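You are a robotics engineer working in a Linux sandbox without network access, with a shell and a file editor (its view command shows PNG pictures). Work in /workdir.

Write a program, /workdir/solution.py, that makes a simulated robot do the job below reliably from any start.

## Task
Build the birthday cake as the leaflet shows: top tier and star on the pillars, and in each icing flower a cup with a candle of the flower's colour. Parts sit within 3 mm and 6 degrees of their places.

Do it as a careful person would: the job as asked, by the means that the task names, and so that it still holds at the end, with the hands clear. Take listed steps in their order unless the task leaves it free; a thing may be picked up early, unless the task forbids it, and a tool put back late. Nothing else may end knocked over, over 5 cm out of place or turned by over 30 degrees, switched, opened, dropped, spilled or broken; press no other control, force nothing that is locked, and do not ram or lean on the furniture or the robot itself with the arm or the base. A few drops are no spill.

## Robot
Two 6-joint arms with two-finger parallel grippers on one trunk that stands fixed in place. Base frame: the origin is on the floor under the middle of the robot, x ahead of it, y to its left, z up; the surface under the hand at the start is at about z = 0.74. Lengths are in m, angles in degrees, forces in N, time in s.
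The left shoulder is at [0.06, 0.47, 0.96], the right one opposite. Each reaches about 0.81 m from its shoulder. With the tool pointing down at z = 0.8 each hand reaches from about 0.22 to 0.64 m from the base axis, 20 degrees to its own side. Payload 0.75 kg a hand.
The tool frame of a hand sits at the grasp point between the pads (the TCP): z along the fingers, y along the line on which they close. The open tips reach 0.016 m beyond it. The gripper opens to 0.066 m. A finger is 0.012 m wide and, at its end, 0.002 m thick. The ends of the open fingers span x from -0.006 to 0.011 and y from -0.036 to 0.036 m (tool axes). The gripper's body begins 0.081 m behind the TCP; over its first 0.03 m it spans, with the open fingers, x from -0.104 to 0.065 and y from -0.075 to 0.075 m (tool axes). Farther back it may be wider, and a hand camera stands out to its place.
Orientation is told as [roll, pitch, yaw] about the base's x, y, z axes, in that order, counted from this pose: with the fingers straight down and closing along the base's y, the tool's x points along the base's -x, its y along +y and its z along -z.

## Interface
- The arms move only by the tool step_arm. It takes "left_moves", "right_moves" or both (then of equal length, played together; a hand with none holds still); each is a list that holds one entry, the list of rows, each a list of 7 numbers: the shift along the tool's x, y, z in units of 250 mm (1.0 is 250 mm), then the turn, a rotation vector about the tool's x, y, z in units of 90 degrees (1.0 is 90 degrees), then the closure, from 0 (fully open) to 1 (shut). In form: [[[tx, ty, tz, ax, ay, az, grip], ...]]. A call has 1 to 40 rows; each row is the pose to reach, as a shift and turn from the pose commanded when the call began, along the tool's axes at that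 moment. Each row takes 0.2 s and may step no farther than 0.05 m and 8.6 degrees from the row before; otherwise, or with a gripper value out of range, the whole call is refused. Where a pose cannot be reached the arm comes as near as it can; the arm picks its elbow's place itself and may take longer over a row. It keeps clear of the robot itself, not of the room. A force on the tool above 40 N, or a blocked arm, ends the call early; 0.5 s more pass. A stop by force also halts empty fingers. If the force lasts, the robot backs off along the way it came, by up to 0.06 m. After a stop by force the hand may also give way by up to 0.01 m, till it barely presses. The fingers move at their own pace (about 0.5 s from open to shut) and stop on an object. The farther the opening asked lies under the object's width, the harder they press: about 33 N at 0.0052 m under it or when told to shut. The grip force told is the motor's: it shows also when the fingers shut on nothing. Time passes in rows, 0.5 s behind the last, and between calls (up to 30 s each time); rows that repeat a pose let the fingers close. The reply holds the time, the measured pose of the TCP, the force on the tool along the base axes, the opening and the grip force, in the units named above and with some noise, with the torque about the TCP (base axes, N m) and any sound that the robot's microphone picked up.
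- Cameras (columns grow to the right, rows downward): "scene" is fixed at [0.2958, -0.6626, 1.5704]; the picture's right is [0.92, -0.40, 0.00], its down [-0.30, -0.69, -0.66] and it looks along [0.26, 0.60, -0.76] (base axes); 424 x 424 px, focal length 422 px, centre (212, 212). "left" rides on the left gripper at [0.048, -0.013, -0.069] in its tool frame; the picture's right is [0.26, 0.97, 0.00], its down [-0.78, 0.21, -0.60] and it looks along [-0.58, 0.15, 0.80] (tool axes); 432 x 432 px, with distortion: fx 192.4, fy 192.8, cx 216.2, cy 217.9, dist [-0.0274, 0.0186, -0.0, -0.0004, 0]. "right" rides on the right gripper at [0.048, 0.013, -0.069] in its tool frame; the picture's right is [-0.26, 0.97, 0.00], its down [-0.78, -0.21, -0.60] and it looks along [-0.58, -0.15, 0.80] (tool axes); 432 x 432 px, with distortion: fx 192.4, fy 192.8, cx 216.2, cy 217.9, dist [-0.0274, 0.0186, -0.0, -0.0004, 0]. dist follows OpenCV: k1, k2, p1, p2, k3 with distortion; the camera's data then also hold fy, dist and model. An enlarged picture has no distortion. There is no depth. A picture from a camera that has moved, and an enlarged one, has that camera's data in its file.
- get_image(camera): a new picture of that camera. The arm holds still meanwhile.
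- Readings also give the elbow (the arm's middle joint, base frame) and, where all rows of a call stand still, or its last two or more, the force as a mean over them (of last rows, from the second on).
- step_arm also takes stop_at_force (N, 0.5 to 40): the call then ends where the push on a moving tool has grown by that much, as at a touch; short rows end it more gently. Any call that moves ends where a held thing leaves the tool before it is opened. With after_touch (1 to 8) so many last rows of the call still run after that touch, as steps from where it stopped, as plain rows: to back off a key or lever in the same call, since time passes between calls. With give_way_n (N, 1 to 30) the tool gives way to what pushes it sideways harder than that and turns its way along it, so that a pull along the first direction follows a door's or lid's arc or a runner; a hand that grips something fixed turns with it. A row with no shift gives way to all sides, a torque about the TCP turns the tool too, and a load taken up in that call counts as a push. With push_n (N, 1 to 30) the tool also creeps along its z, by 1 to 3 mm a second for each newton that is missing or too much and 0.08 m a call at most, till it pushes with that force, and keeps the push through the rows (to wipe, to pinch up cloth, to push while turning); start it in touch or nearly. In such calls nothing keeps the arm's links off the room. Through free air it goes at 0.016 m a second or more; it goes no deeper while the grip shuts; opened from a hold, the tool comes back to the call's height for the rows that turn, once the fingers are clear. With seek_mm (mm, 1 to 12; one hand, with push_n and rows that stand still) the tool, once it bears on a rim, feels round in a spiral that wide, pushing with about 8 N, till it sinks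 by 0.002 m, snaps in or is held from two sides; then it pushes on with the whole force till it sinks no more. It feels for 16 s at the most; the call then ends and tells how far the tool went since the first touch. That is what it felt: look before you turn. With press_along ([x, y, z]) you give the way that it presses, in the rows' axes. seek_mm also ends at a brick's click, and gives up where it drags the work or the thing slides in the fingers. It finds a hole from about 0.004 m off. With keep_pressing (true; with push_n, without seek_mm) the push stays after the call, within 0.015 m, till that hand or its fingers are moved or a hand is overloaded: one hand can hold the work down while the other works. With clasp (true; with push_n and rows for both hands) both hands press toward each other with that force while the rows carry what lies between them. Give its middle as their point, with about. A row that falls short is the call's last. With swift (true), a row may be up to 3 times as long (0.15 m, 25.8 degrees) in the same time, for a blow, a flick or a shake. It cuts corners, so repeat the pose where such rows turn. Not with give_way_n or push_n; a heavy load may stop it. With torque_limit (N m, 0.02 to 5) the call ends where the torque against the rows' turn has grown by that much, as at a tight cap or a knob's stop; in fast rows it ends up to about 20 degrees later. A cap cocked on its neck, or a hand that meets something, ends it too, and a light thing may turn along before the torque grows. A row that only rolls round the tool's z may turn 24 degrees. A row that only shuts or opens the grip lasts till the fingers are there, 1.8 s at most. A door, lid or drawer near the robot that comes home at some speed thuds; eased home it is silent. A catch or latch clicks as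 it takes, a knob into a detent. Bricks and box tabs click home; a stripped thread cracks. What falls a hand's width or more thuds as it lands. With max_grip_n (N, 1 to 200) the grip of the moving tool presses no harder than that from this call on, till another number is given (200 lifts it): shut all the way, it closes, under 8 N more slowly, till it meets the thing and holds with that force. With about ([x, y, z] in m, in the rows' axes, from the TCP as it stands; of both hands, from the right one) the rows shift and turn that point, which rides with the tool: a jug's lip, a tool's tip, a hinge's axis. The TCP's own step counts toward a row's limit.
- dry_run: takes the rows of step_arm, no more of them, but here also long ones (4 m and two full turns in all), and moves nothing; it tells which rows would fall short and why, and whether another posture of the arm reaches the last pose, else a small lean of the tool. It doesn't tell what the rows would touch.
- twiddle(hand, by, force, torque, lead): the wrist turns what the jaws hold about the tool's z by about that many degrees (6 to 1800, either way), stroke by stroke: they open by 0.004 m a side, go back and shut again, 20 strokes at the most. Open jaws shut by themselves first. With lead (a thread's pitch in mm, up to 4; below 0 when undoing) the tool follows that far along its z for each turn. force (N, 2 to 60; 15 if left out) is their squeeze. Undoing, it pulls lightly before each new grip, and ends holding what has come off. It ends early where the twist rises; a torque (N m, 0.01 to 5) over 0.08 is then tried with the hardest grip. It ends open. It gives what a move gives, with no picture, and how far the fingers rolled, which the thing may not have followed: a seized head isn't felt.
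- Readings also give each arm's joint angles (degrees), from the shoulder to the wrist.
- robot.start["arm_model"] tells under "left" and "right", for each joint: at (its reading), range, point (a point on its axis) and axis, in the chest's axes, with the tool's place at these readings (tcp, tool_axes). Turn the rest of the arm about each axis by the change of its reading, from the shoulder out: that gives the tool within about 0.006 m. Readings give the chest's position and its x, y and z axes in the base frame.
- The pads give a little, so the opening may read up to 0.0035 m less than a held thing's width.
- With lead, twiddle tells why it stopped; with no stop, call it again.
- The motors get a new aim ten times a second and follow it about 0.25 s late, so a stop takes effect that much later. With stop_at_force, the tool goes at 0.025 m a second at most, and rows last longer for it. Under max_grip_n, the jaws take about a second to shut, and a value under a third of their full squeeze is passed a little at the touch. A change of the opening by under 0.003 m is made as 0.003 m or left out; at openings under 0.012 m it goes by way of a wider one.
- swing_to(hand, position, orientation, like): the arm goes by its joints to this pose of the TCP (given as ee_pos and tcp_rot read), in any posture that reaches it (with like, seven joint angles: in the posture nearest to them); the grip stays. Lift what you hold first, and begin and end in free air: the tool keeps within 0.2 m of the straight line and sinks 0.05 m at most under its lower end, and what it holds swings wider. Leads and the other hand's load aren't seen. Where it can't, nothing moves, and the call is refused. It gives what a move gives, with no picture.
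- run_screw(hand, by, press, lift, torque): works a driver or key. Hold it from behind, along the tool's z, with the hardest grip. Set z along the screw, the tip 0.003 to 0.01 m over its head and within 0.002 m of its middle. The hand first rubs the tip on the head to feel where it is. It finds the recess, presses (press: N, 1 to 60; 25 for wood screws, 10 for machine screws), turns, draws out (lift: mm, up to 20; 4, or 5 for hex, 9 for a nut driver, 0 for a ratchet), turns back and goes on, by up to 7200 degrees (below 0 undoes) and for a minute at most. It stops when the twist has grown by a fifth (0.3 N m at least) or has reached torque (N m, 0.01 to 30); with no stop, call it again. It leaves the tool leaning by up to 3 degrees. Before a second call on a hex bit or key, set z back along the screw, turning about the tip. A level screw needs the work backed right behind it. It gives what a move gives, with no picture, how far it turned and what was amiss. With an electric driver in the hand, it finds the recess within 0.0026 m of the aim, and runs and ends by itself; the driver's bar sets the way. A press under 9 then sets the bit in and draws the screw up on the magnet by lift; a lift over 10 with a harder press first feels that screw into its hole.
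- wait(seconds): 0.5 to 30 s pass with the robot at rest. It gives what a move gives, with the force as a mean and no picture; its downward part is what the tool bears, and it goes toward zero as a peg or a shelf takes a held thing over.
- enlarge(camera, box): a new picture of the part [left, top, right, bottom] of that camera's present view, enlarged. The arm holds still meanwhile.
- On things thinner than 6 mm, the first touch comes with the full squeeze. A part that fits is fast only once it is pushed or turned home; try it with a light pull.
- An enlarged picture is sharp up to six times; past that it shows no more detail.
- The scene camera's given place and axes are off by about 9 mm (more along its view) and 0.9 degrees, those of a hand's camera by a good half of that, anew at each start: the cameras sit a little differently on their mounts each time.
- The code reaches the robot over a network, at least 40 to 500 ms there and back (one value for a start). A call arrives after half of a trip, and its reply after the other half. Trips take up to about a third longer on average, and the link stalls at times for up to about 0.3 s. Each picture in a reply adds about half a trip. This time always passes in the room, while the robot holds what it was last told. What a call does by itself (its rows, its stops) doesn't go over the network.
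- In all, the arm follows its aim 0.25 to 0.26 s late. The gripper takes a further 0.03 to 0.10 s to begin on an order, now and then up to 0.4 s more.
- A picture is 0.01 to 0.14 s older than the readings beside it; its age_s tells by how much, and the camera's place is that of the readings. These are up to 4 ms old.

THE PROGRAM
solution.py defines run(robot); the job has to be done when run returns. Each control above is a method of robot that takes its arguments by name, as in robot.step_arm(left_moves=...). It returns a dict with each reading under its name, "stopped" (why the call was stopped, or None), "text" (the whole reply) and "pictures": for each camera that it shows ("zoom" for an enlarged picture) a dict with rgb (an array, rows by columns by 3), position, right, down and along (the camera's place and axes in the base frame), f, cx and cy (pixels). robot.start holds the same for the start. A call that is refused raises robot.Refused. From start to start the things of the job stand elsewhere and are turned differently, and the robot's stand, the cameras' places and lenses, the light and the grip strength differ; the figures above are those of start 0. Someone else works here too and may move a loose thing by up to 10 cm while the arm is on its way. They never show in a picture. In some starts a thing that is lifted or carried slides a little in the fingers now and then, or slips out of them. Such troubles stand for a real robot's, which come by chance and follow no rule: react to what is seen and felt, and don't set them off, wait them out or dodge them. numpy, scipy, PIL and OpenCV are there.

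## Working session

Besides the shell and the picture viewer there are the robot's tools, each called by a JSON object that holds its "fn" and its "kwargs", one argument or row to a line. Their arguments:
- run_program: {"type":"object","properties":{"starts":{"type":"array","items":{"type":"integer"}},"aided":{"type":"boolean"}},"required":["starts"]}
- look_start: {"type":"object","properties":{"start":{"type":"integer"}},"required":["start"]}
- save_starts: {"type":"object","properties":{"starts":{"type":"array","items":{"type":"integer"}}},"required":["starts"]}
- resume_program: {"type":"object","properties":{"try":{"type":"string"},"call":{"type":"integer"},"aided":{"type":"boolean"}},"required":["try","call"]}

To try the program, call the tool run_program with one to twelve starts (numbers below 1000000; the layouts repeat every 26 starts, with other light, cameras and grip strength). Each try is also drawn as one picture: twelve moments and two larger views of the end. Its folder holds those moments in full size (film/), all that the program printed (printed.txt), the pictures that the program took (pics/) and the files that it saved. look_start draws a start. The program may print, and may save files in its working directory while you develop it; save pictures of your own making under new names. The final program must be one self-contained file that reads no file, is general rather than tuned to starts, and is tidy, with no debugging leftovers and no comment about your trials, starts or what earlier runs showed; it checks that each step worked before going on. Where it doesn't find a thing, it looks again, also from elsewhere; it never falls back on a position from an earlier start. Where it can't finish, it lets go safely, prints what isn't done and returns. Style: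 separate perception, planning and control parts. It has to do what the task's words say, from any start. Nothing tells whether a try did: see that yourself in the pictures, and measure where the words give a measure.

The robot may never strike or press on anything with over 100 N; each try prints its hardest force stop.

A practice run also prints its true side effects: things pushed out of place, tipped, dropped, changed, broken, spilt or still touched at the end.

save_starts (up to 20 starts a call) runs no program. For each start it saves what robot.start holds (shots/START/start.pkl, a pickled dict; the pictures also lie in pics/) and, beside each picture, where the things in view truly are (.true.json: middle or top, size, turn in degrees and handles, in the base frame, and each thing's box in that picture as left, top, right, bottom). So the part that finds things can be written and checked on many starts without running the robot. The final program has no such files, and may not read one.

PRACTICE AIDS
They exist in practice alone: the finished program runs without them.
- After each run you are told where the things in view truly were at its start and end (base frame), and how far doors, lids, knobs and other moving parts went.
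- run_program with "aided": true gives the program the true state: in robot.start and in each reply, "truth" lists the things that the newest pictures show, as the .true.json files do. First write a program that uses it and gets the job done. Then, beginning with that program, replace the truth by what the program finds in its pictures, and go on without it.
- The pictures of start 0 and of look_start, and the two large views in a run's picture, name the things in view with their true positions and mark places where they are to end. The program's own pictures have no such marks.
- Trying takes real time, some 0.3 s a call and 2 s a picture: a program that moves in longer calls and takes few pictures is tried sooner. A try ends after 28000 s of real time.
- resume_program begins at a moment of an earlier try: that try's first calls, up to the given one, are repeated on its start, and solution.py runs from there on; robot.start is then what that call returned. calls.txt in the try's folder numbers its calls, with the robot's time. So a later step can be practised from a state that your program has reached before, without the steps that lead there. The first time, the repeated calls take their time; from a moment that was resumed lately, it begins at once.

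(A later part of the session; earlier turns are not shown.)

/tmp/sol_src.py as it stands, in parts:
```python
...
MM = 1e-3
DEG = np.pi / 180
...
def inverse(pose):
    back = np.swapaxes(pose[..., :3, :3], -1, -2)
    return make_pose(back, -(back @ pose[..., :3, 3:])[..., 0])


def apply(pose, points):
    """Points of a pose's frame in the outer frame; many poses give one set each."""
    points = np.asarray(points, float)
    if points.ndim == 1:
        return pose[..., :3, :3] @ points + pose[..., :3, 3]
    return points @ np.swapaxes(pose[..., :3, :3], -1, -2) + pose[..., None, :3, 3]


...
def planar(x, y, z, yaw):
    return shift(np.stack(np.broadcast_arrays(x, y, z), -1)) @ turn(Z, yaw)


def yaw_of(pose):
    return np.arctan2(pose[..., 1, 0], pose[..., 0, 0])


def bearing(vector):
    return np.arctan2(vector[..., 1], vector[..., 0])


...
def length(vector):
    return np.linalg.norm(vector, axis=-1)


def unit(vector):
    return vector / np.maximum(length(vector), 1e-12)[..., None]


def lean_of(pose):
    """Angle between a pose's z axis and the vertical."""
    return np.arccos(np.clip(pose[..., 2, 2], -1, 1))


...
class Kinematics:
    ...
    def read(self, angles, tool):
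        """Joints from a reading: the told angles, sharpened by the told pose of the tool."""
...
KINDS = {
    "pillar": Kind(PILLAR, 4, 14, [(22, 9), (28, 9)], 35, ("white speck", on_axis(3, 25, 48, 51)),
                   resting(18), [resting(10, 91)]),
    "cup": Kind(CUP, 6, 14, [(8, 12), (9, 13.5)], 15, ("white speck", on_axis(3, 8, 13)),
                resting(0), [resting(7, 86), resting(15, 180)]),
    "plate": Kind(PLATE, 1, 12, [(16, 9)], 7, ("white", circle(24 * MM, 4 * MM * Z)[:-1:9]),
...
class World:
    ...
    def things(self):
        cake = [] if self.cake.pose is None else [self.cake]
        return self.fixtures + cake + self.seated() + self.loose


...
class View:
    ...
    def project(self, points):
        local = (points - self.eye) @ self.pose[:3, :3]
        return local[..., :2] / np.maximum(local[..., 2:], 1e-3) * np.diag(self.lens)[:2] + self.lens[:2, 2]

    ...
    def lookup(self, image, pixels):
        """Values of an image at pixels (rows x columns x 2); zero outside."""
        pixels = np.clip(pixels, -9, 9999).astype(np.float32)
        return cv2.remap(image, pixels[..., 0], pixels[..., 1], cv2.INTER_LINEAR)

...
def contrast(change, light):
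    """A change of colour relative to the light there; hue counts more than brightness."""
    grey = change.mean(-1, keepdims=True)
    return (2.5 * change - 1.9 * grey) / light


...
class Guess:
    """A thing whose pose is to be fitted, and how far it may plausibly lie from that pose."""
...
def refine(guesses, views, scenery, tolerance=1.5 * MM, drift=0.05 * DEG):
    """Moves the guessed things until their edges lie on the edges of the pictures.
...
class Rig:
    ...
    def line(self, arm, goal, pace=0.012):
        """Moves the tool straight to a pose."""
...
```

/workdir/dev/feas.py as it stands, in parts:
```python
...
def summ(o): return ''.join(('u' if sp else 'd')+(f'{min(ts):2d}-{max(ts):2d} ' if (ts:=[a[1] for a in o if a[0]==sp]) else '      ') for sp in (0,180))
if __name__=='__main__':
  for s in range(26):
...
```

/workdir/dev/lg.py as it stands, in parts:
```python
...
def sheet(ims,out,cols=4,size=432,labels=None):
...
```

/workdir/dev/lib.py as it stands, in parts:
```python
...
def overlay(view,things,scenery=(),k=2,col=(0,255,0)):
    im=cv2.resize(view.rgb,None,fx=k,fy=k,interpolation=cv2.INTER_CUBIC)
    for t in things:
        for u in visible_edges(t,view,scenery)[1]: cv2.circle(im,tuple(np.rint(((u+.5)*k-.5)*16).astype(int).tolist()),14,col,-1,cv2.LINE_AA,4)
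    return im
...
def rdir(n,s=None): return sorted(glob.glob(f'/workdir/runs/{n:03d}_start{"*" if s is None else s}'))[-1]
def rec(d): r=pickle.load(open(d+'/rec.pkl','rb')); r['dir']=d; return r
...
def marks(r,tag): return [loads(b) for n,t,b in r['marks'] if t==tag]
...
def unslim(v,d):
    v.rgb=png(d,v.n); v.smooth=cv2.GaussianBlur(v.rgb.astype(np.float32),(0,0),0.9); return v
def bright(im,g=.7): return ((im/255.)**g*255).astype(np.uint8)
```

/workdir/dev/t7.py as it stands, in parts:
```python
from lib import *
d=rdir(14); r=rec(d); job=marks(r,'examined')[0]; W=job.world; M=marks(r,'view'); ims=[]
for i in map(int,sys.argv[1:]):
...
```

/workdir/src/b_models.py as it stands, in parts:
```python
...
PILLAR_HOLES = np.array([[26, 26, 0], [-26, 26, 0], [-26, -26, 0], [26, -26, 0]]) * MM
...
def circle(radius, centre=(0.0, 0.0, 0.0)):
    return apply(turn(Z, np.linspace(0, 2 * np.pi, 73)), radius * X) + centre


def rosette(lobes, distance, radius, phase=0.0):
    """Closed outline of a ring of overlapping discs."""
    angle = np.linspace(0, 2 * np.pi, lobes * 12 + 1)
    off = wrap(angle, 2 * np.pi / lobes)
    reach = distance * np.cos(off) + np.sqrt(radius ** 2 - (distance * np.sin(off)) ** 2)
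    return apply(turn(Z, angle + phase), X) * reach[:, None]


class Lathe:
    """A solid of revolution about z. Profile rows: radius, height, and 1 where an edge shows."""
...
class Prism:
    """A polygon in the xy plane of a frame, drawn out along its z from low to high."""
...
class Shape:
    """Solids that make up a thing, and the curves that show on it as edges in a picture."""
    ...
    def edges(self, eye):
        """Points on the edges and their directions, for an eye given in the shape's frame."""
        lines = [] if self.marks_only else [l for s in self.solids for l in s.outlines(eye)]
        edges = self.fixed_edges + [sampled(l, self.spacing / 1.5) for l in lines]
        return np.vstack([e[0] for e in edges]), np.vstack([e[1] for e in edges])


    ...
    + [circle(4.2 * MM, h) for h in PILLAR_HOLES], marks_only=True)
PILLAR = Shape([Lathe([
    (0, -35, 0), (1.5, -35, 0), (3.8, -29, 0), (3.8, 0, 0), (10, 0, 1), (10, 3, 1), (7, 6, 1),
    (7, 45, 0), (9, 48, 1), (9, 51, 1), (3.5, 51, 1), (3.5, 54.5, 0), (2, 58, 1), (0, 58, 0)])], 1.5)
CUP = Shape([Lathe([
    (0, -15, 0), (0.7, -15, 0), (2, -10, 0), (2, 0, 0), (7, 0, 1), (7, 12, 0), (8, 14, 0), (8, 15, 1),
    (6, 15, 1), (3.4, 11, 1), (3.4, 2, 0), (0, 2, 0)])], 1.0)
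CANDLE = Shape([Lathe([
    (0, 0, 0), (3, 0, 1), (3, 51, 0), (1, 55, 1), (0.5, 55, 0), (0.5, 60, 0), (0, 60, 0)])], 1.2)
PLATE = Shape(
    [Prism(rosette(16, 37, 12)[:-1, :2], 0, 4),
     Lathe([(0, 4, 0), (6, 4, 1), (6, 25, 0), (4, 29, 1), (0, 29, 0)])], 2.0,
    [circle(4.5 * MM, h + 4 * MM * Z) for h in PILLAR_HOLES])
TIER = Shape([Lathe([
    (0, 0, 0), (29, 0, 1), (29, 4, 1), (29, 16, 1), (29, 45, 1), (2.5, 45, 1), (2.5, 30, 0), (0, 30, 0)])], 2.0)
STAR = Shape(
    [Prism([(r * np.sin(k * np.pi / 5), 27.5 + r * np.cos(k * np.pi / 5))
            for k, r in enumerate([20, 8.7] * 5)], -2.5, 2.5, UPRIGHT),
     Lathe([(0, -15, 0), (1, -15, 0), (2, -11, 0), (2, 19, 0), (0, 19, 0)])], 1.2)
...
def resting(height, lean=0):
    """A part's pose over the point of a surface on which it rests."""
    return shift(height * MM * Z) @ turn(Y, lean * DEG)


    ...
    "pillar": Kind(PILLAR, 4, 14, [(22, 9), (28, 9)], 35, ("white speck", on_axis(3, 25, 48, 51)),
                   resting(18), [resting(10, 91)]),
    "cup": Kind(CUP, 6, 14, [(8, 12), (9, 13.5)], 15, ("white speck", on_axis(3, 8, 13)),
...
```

View /workdir/pics/o.png

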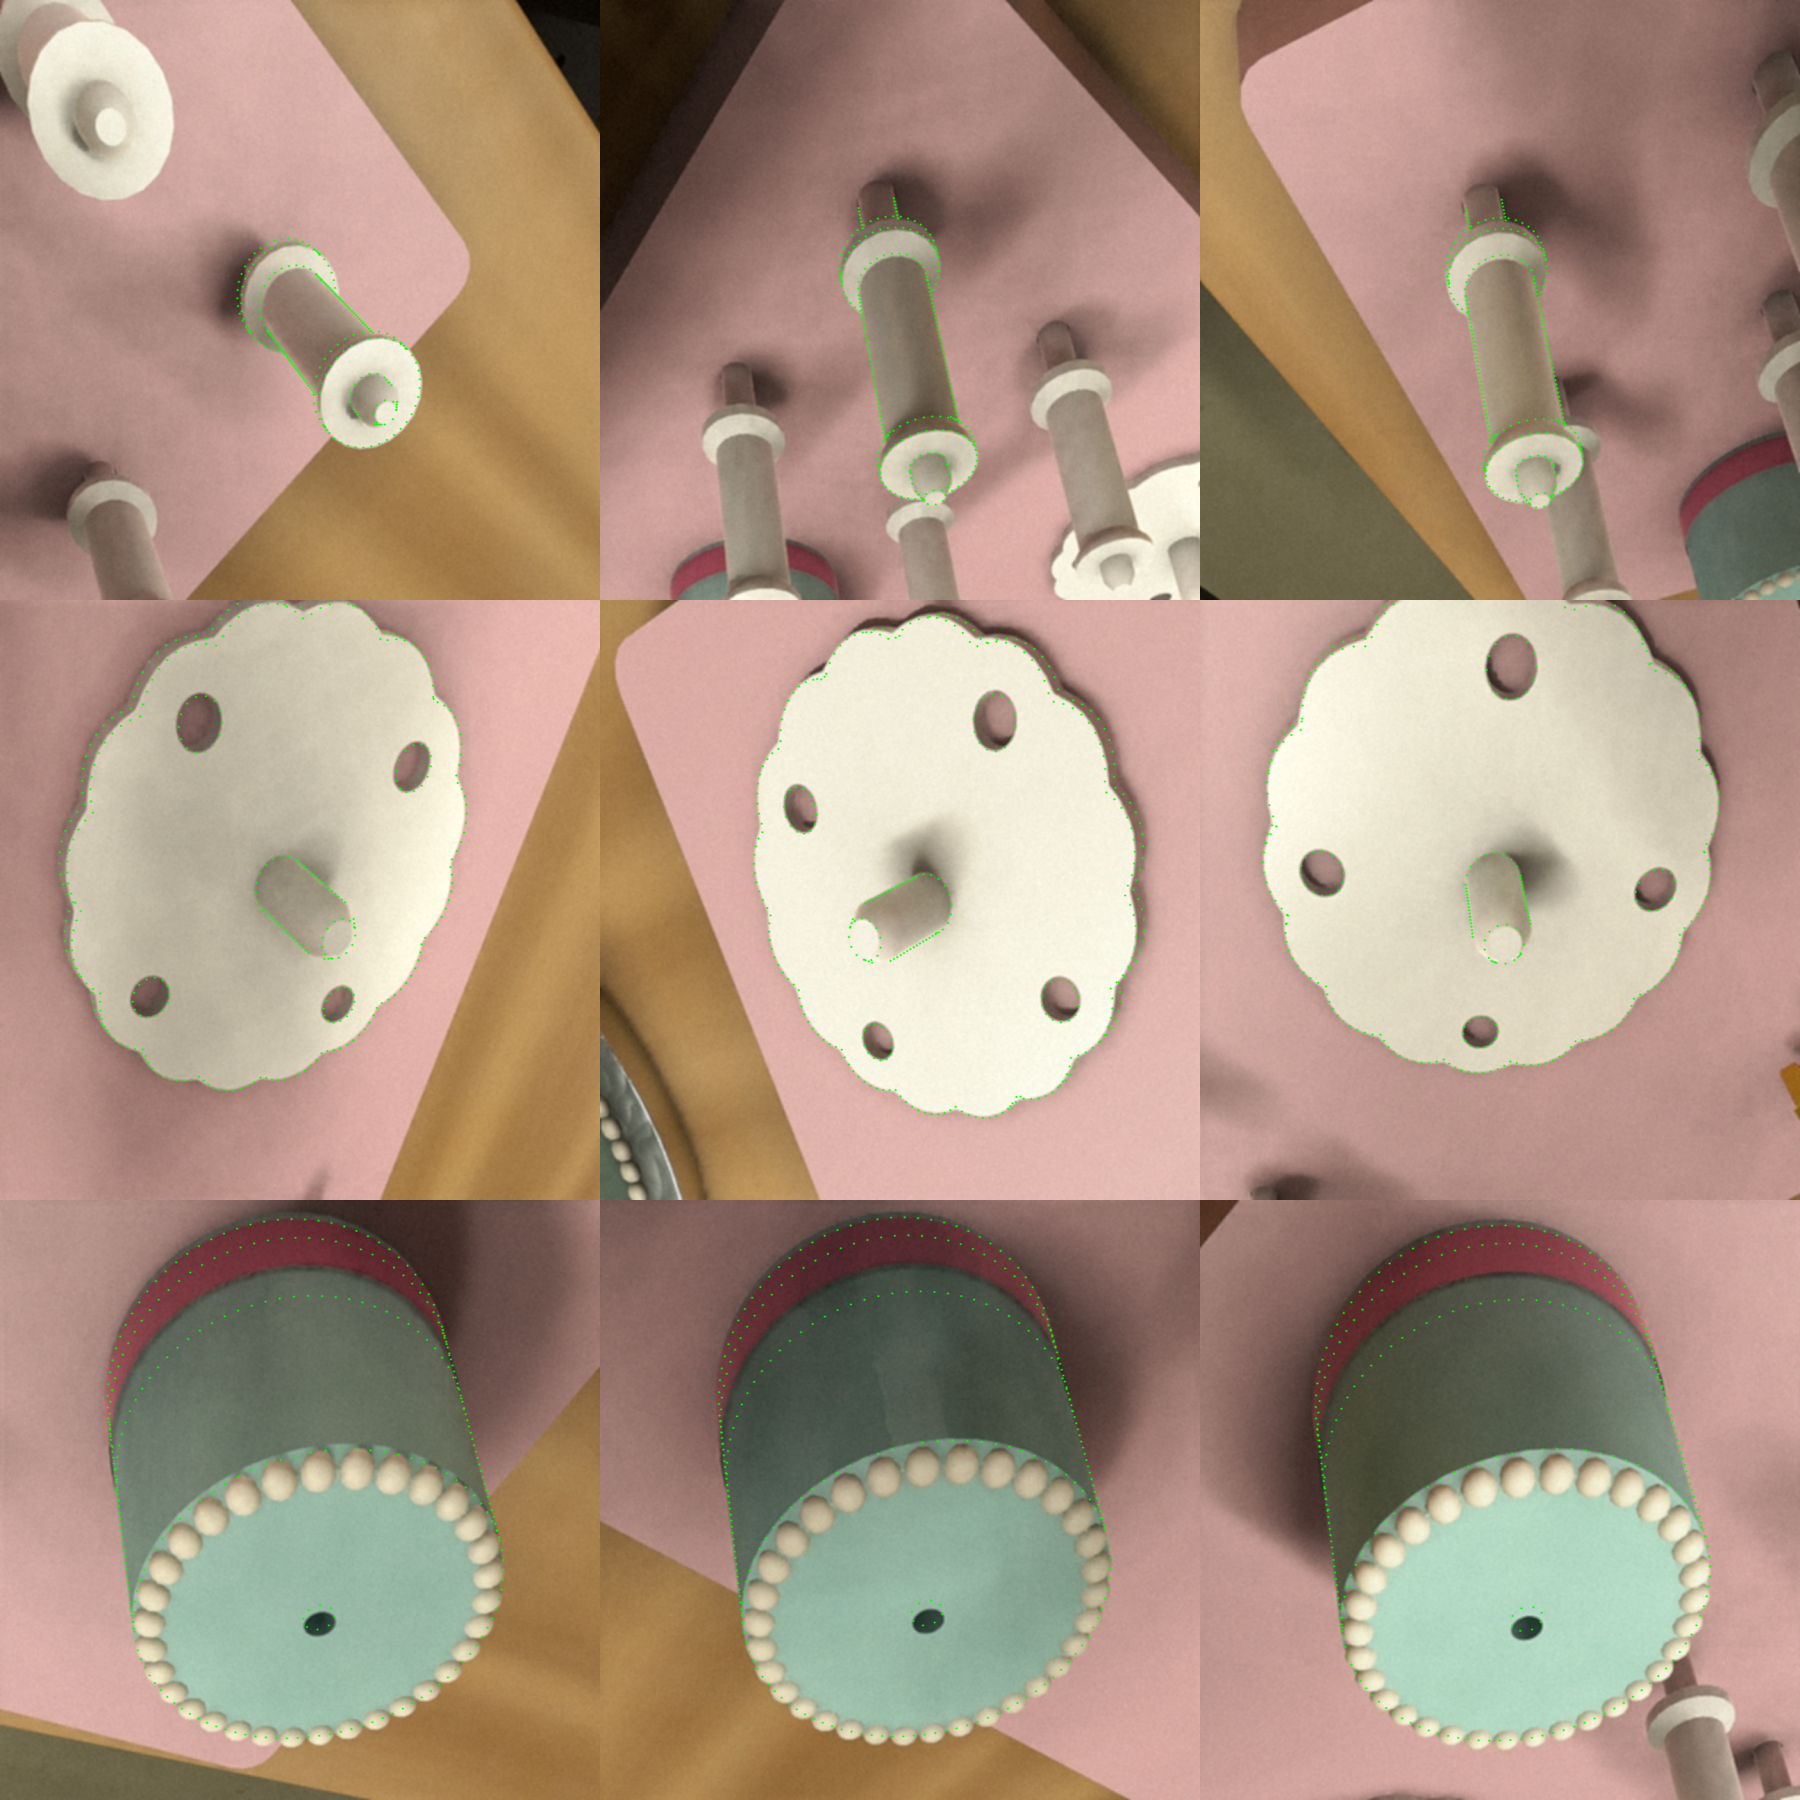

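```bash
cd /workdir/dev; cat > prof.py <<'E'
from lib import *
def heat(items,R,Zr,step=.1):
    r=np.arange(0.2,R,step); z=np.arange(Zr[1],Zr[0],-step); a=np.arange(0,360,6)*DEG; H=0; Sil=0
    rr,zz=np.meshgrid(r*MM,z*MM)
    for pose,v in items:
        sm=cv2.GaussianBlur(v.rgb.astype(np.float32),(0,0),.8); light=sm.mean(2,keepdims=True)+12
        gx,gy=(contrast(cv2.Sobel(sm,cv2.CV_32F,dx,1-dx,scale=1/8),light) for dx in (1,0))
        J=np.dstack([(gx*gx).sum(2),(gx*gy).sum(2),(gy*gy).sum(2)])
        def resp(P,Q):
            u=v.project(apply(pose,P)); t=unit(v.project(apply(pose,Q))-u); j=v.lookup(J,u)
            g=np.sqrt(np.maximum(j[...,0]*t[...,1]**2-2*j[...,1]*t[...,0]*t[...,1]+j[...,2]*t[...,0]**2,0)); return g/(g+.04)
        for t in a: H=H+resp(np.dstack([rr*np.cos(t),rr*np.sin(t),zz]),np.dstack([rr*np.cos(t+.01),rr*np.sin(t+.01),zz]))/len(a)
        e=apply(inverse(pose),v.eye)
        if length(e[:2])>.5*length(e):
          for s in (1,-1):
            t=bearing(e)+s*np.arccos(np.clip(rr/length(e[:2]),-1,1)); P=np.dstack([rr*np.cos(t),rr*np.sin(t),zz]); Sil=Sil+resp(P,P+Z*1e-4)
    return r,z,H/len(items),Sil/len(items)/2
def report(name,items,R,Zr,step=.1):
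    r,z,H,Sil=heat(items,R,Zr,step); pk=(H==cv2.dilate(H,np.ones((9,9))))
    L=sorted([(H[i,j],r[j],z[i]) for i,j in np.argwhere(pk)],reverse=True)[:12]
    print(name,'circles',' '.join(f'({b:.1f},{c:.1f}|{a:.2f})' for a,b,c in sorted(L,key=lambda l:l[2])))
    Sb=cv2.blur(Sil,(1,11)); print('   sil',' '.join(f'{z[i]:.0f}:{r[Sb[i].argmax()]:.2f}' for i in range(len(z)-5,0,-int(3/step))))
    im=np.dstack([H/H.max(),H/H.max(),Sil/Sil.max()])**1.5*255; k=900/len(z); im=cv2.resize(im.astype(np.uint8),None,fx=k,fy=k)
    for zz in range(int(Zr[0])//5*5,int(Zr[1]),5): cv2.putText(im,str(zz),(0,int((Zr[1]-zz)/step*k)),0,.35,(0,255,0))
    for sol in KINDS[name].shape.solids:
        if hasattr(sol,'profile'): cv2.polylines(im,[np.c_[(sol.profile[:,0]/MM-.2)/step*k,(Zr[1]-sol.profile[:,1]/MM)/step*k].astype(np.int32)],False,(255,0,0),1)
    return cv2.resize(im,(im.shape[1],900))
if __name__=='__main__':
    d=rdir(14); r=rec(d); job=marks(r,'examined')[0]; W=job.world; M=marks(r,'view'); I={}
    for i,p in enumerate(W.loose):
        V=[unslim(m[3],d) for m in M[3*i:3*i+3]]
        if p.name!='cup': p.pose=planar(*p.pose[:2,3],dict(pillar=.778,candle=.743,star=.758).get(p.name,.76),yaw_of(p.pose))
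        g=Guess(p,(5,5,1.5 if p.name=='cup' else .01),(2,2,15) if p.name=='cup' else (.01,.01,10)); refine([g],V,W.things(),2*MM); print(p.name,round(g.score,2),end=' ')
        I.setdefault(p.name,[]).extend((p.pose,v) for v in V)
    print()
    ims=[report(n,I[n],R,Zr) for n,R,Zr in (('pillar',13,(-20,62)),('cup',10,(-17,18)),('candle',6,(15,70)),('plate',9,(-2,32)),('tier',32,(-3,52)))]
    cv2.imwrite('/workdir/pics/o.png',np.hstack(ims)[...,::-1])
E
python3 prof.py
```

```text
pillar 0.79 pillar 0.74 pillar 0.79 pillar 0.78 plate 0.7 tier 0.51 star 0.68 cup 0.75 candle 0.73 cup 0.73 candle 0.68 candle 0.74 cup 0.67 candle 0.72 cup 0.72 cup 0.73 
pillar circles (4.3,-18.0|0.52) (0.2,-9.2|0.46) (10.3,1.3|0.48) (10.0,3.6|0.55) (7.0,6.8|0.47) (0.2,42.7|0.50) (0.2,47.7|0.43) (3.5,50.6|0.49) (9.1,50.8|0.75) (2.9,56.8|0.43) (1.9,57.8|0.60) (0.2,59.6|0.45)
   sil -20:4.00 -17:4.00 -14:3.70 -11:5.40 -8:7.80 -5:7.80 -2:9.50 1:9.90 4:9.90 7:6.90 10:6.90 13:6.80 16:6.80 19:6.80 22:6.80 25:6.90 28:7.00 31:7.00 34:7.00 37:7.00 40:7.00 43:7.00 46:8.40 49:9.00 52:8.80 55:3.30 58:1.70 61:0.20
cup circles (0.2,-15.7|0.64) (2.1,-12.1|0.45) (2.2,-7.2|0.43) (6.0,0.3|0.51) (7.1,1.3|0.51) (7.4,3.9|0.40) (7.4,5.3|0.38) (7.4,7.7|0.37) (0.2,11.0|0.40) (3.1,12.8|0.40) (8.0,15.1|0.62) (5.8,15.2|0.45)
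   sil -17:0.50 -14:1.40 -11:2.00 -8:2.00 -5:2.10 -2:5.60 1:7.00 4:7.10 7:7.10 10:7.10 13:7.70 16:7.60
candle circles (3.3,17.4|0.69) (0.2,19.5|0.65) (3.1,24.0|0.68) (0.2,27.6|0.66) (3.0,29.6|0.65) (3.1,32.1|0.70) (0.2,35.8|0.67) (3.0,37.6|0.66) (3.1,40.1|0.70) (0.2,43.9|0.69) (3.1,48.2|0.65) (0.3,59.9|0.74)
   sil 16:2.50 19:2.90 22:2.90 25:2.90 28:2.90 31:2.90 34:2.90 37:3.00 40:2.80 43:2.90 46:2.90 49:2.90 52:2.90 55:2.90 58:2.30 61:0.40 64:0.40 67:0.30 70:0.60
plate circles (2.3,-1.9|0.30) (6.0,3.6|0.42) (8.3,6.9|0.33) (6.3,10.9|0.29) (6.2,12.0|0.29) (8.9,12.3|0.25) (6.3,16.9|0.30) (2.4,21.7|0.26) (0.2,22.2|0.27) (0.2,24.1|0.35) (6.0,24.5|0.33) (3.5,28.4|0.42)
   sil -2:4.60 1:5.70 4:5.40 7:5.80 10:5.90 13:6.00 16:5.90 19:5.90 22:5.90 25:5.80 28:4.00 31:2.30
tier circles (29.4,11.9|0.55) (2.0,12.9|0.58) (0.3,15.1|0.59) (0.2,17.9|0.56) (0.3,18.8|0.56) (28.3,44.8|0.61) (0.2,45.8|0.82) (29.4,46.6|0.61) (28.9,47.8|0.65) (2.3,47.9|0.89) (24.5,48.2|0.65) (0.2,50.0|0.81)
   sil -3:27.30 0:28.00 3:28.60 6:28.90 9:29.10 12:29.30 15:29.20 18:29.00 21:29.00 24:29.00 27:28.90 30:28.90 33:28.90 36:28.90 39:28.90 42:29.00 45:29.00 48:2.30 51:28.60
```

View /workdir/pics/o.png

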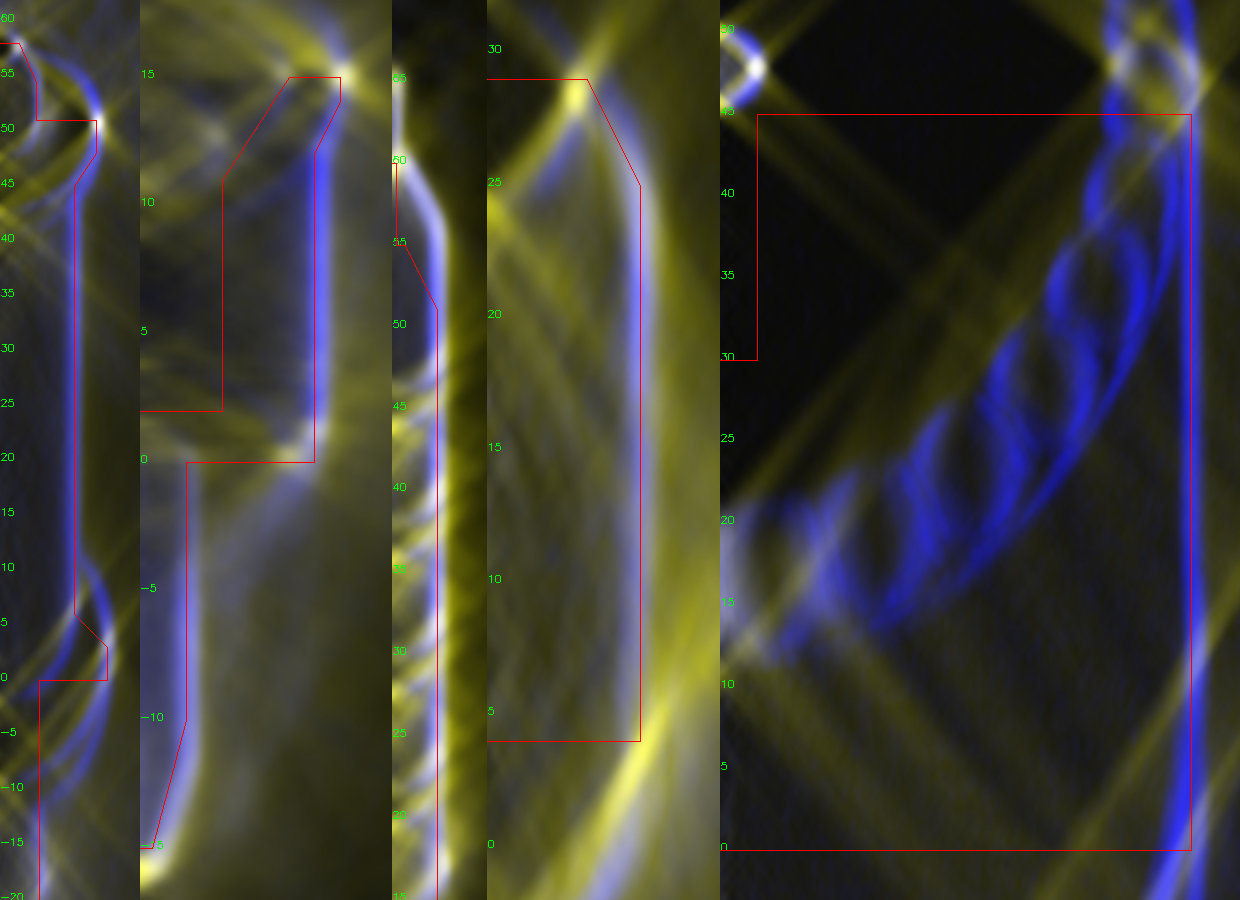

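```bash
cd /workdir; python3 - <<'E'
p='src/b_models.py'; s=open(p).read()
a=s.index('PILLAR = Shape'); b=s.index('STAR = Shape')
s=s[:a]+'''PILLAR = Shape([Lathe([
    (0, -36, 0), (1.5, -36, 0), (3.8, -30, 0), (3.8, 0, 0), (10, 0, 1), (10, 3, 1), (7, 6, 1), (7, 44, 0),
    (9, 47, 0), (9, 50, 1), (3.5, 50, 1), (3.5, 54, 0), (2, 57, 1), (0, 57, 0)])], 1.5)
CUP = Shape([Lathe([
    (0, -15.6, 0), (0.7, -15.4, 1), (2, -12, 0), (2, 0, 0), (6, 0, 1), (7, 1, 0), (7, 12, 0), (8, 14.5, 0),
    (8, 15, 1), (5.8, 15, 1), (3.3, 12.5, 1), (3.3, 2, 0), (0, 2, 0)])], 1.0)
CANDLE = Shape([Lathe([
    (0, 0, 0), (3, 0, 1), (3, 56, 0), (1, 60, 1), (0.4, 60, 0), (0.4, 65, 0), (0, 65, 0)])], 1.2)
PLATE = Shape(
    [Prism(rosette(16, 37, 12)[:-1, :2], 0, 3.5),
     Lathe([(0, 3.5, 0), (6, 3.5, 1), (6, 24.5, 0), (3.5, 28.5, 1), (0, 28.5, 0)])], 2.0,
    [circle(4.5 * MM, h + 3.5 * MM * Z) for h in PILLAR_HOLES])
TIER = Shape([Lathe([
    (0, 0, 0), (29, 0, 1), (29.3, 1, 0), (29.3, 12, 1), (29, 12, 0), (29, 48, 1), (2.3, 48, 1), (2.3, 30, 0),
    (0, 30, 0)])], 2.0)
'''+s[b:]
s=s.replace("resting(18), [resting(10, 91)]","resting(19), [resting(10, 91)]")
open(p,'w').write(s)
E
cd dev; cat > t8.py <<'E'
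from lib import *
d=rdir(14); r=rec(d); job=marks(r,'examined')[0]; W=job.world; M=marks(r,'view'); ims=[]
def rect(v,pose,R,ex,ey,o):
    a,b=np.meshgrid(np.linspace(-R,R,600),np.linspace(R,-R,600)); P=apply(pose,(np.array(o)+a[...,None]*ex+b[...,None]*ey)*MM)
    im=bright(v.lookup(v.rgb,v.project(P))); ov=im.copy(); st=5 if R>20 else 2
    for k in range(-100,100,st): x=int((k+R)/R*299.5+.5); cv2.line(ov,(x,0),(x,600),(0,0,255)); cv2.line(ov,(0,599-x),(600,599-x),(0,0,255))
    return cv2.addWeighted(im,.85,ov,.15,0)
def draw(im,R,pts):
    for a,b in pts: cv2.circle(im,(int((a+R)/R*299.5*16),int((R-b)/R*299.5*16)),14,(0,255,0),-1,cv2.LINE_AA,4)
    return im
def fit(i,z=None):
    p=W.loose[i]; V=[unslim(m[3],d) for m in M[3*i:3*i+3]]
    if z: p.pose=planar(*p.pose[:2,3],z,yaw_of(p.pose))
    g=Guess(p,(5,5,1.5),(2,2,15)); refine([g],V,W.things(),2*MM); print(p.name,round(g.score,2),p.pose[:3,3],lean_of(p.pose)/DEG); return p,V
p,V=fit(4,.76); ims+=[draw(rect(v,p.pose,52,X,Y,(0,0,3.5)),52,PLATE.edges(Z)[0][:,:2]/MM) for v in V[1:]]
p,V=fit(6,.758); ims+=[overlay(v,[p],W.things()) for v in V[:1]]
for v in V[1:]:
    s=np.sign(apply(inverse(p.pose),v.eye)[1]); ims.append(draw(rect(v,p.pose,27,X,Z,(0,2.5*s,25)),27,STAR.edges(Z)[0][:,[0,2]]/MM-[0,25]))
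for i in (9,15):
    p,V=fit(i); ims+=[overlay(v,[p],W.things())[200:-200,200:-200] for v in V[:2]]
sheet(ims,'/workdir/pics/o.png',3,600)
for i in (0,5,8): fit(i,{0:.779,5:.76,8:.743}[i])
E
python3 t8.py; grep -o '"name": "candle cup"[^}]*"tilt": 0[^}]*' ../shots/{3,8,9}/pics/*.true.json | cut -c1-220 | head -3
```

```text
plate 0.71 [ 0.475 -0.279  0.76 ] 0.1220025757557071
star 0.73 [ 0.498 -0.38   0.757] 0.2724792042098219
cup 0.9 [0.283 0.308 0.747] 86.2751420373568
cup 0.92 [0.282 0.397 0.747] 88.34493439949814
pillar 0.91 [ 0.302 -0.237  0.779] 0.032907687980556724
tier 0.73 [ 0.348 -0.372  0.76 ] 0.09888901384400686
candle 0.91 [0.482 0.365 0.743] 0.03952964927010022
../shots/3/pics/000_left.true.json:"name": "candle cup", "centre": [0.345, 0.3, 0.759], "size": [0.016, 0.016, 0.03], "yaw": -90.0, "tilt": 0, "foot_top_z": [0.744, 0.774], "box": [231, 132, 240, 143]
../shots/3/pics/000_right.true.json:"name": "candle cup", "centre": [0.345, 0.3, 0.759], "size": [0.016, 0.016, 0.03], "yaw": -90.0, "tilt": 0, "foot_top_z": [0.744, 0.774]
../shots/3/pics/000_scene.true.json:"name": "candle cup", "centre": [0.345, 0.3, 0.759], "size": [0.016, 0.016, 0.03], "yaw": -90.0, "tilt": 0, "foot_top_z": [0.744, 0.774], "box": [174, 300, 180, 307]
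```

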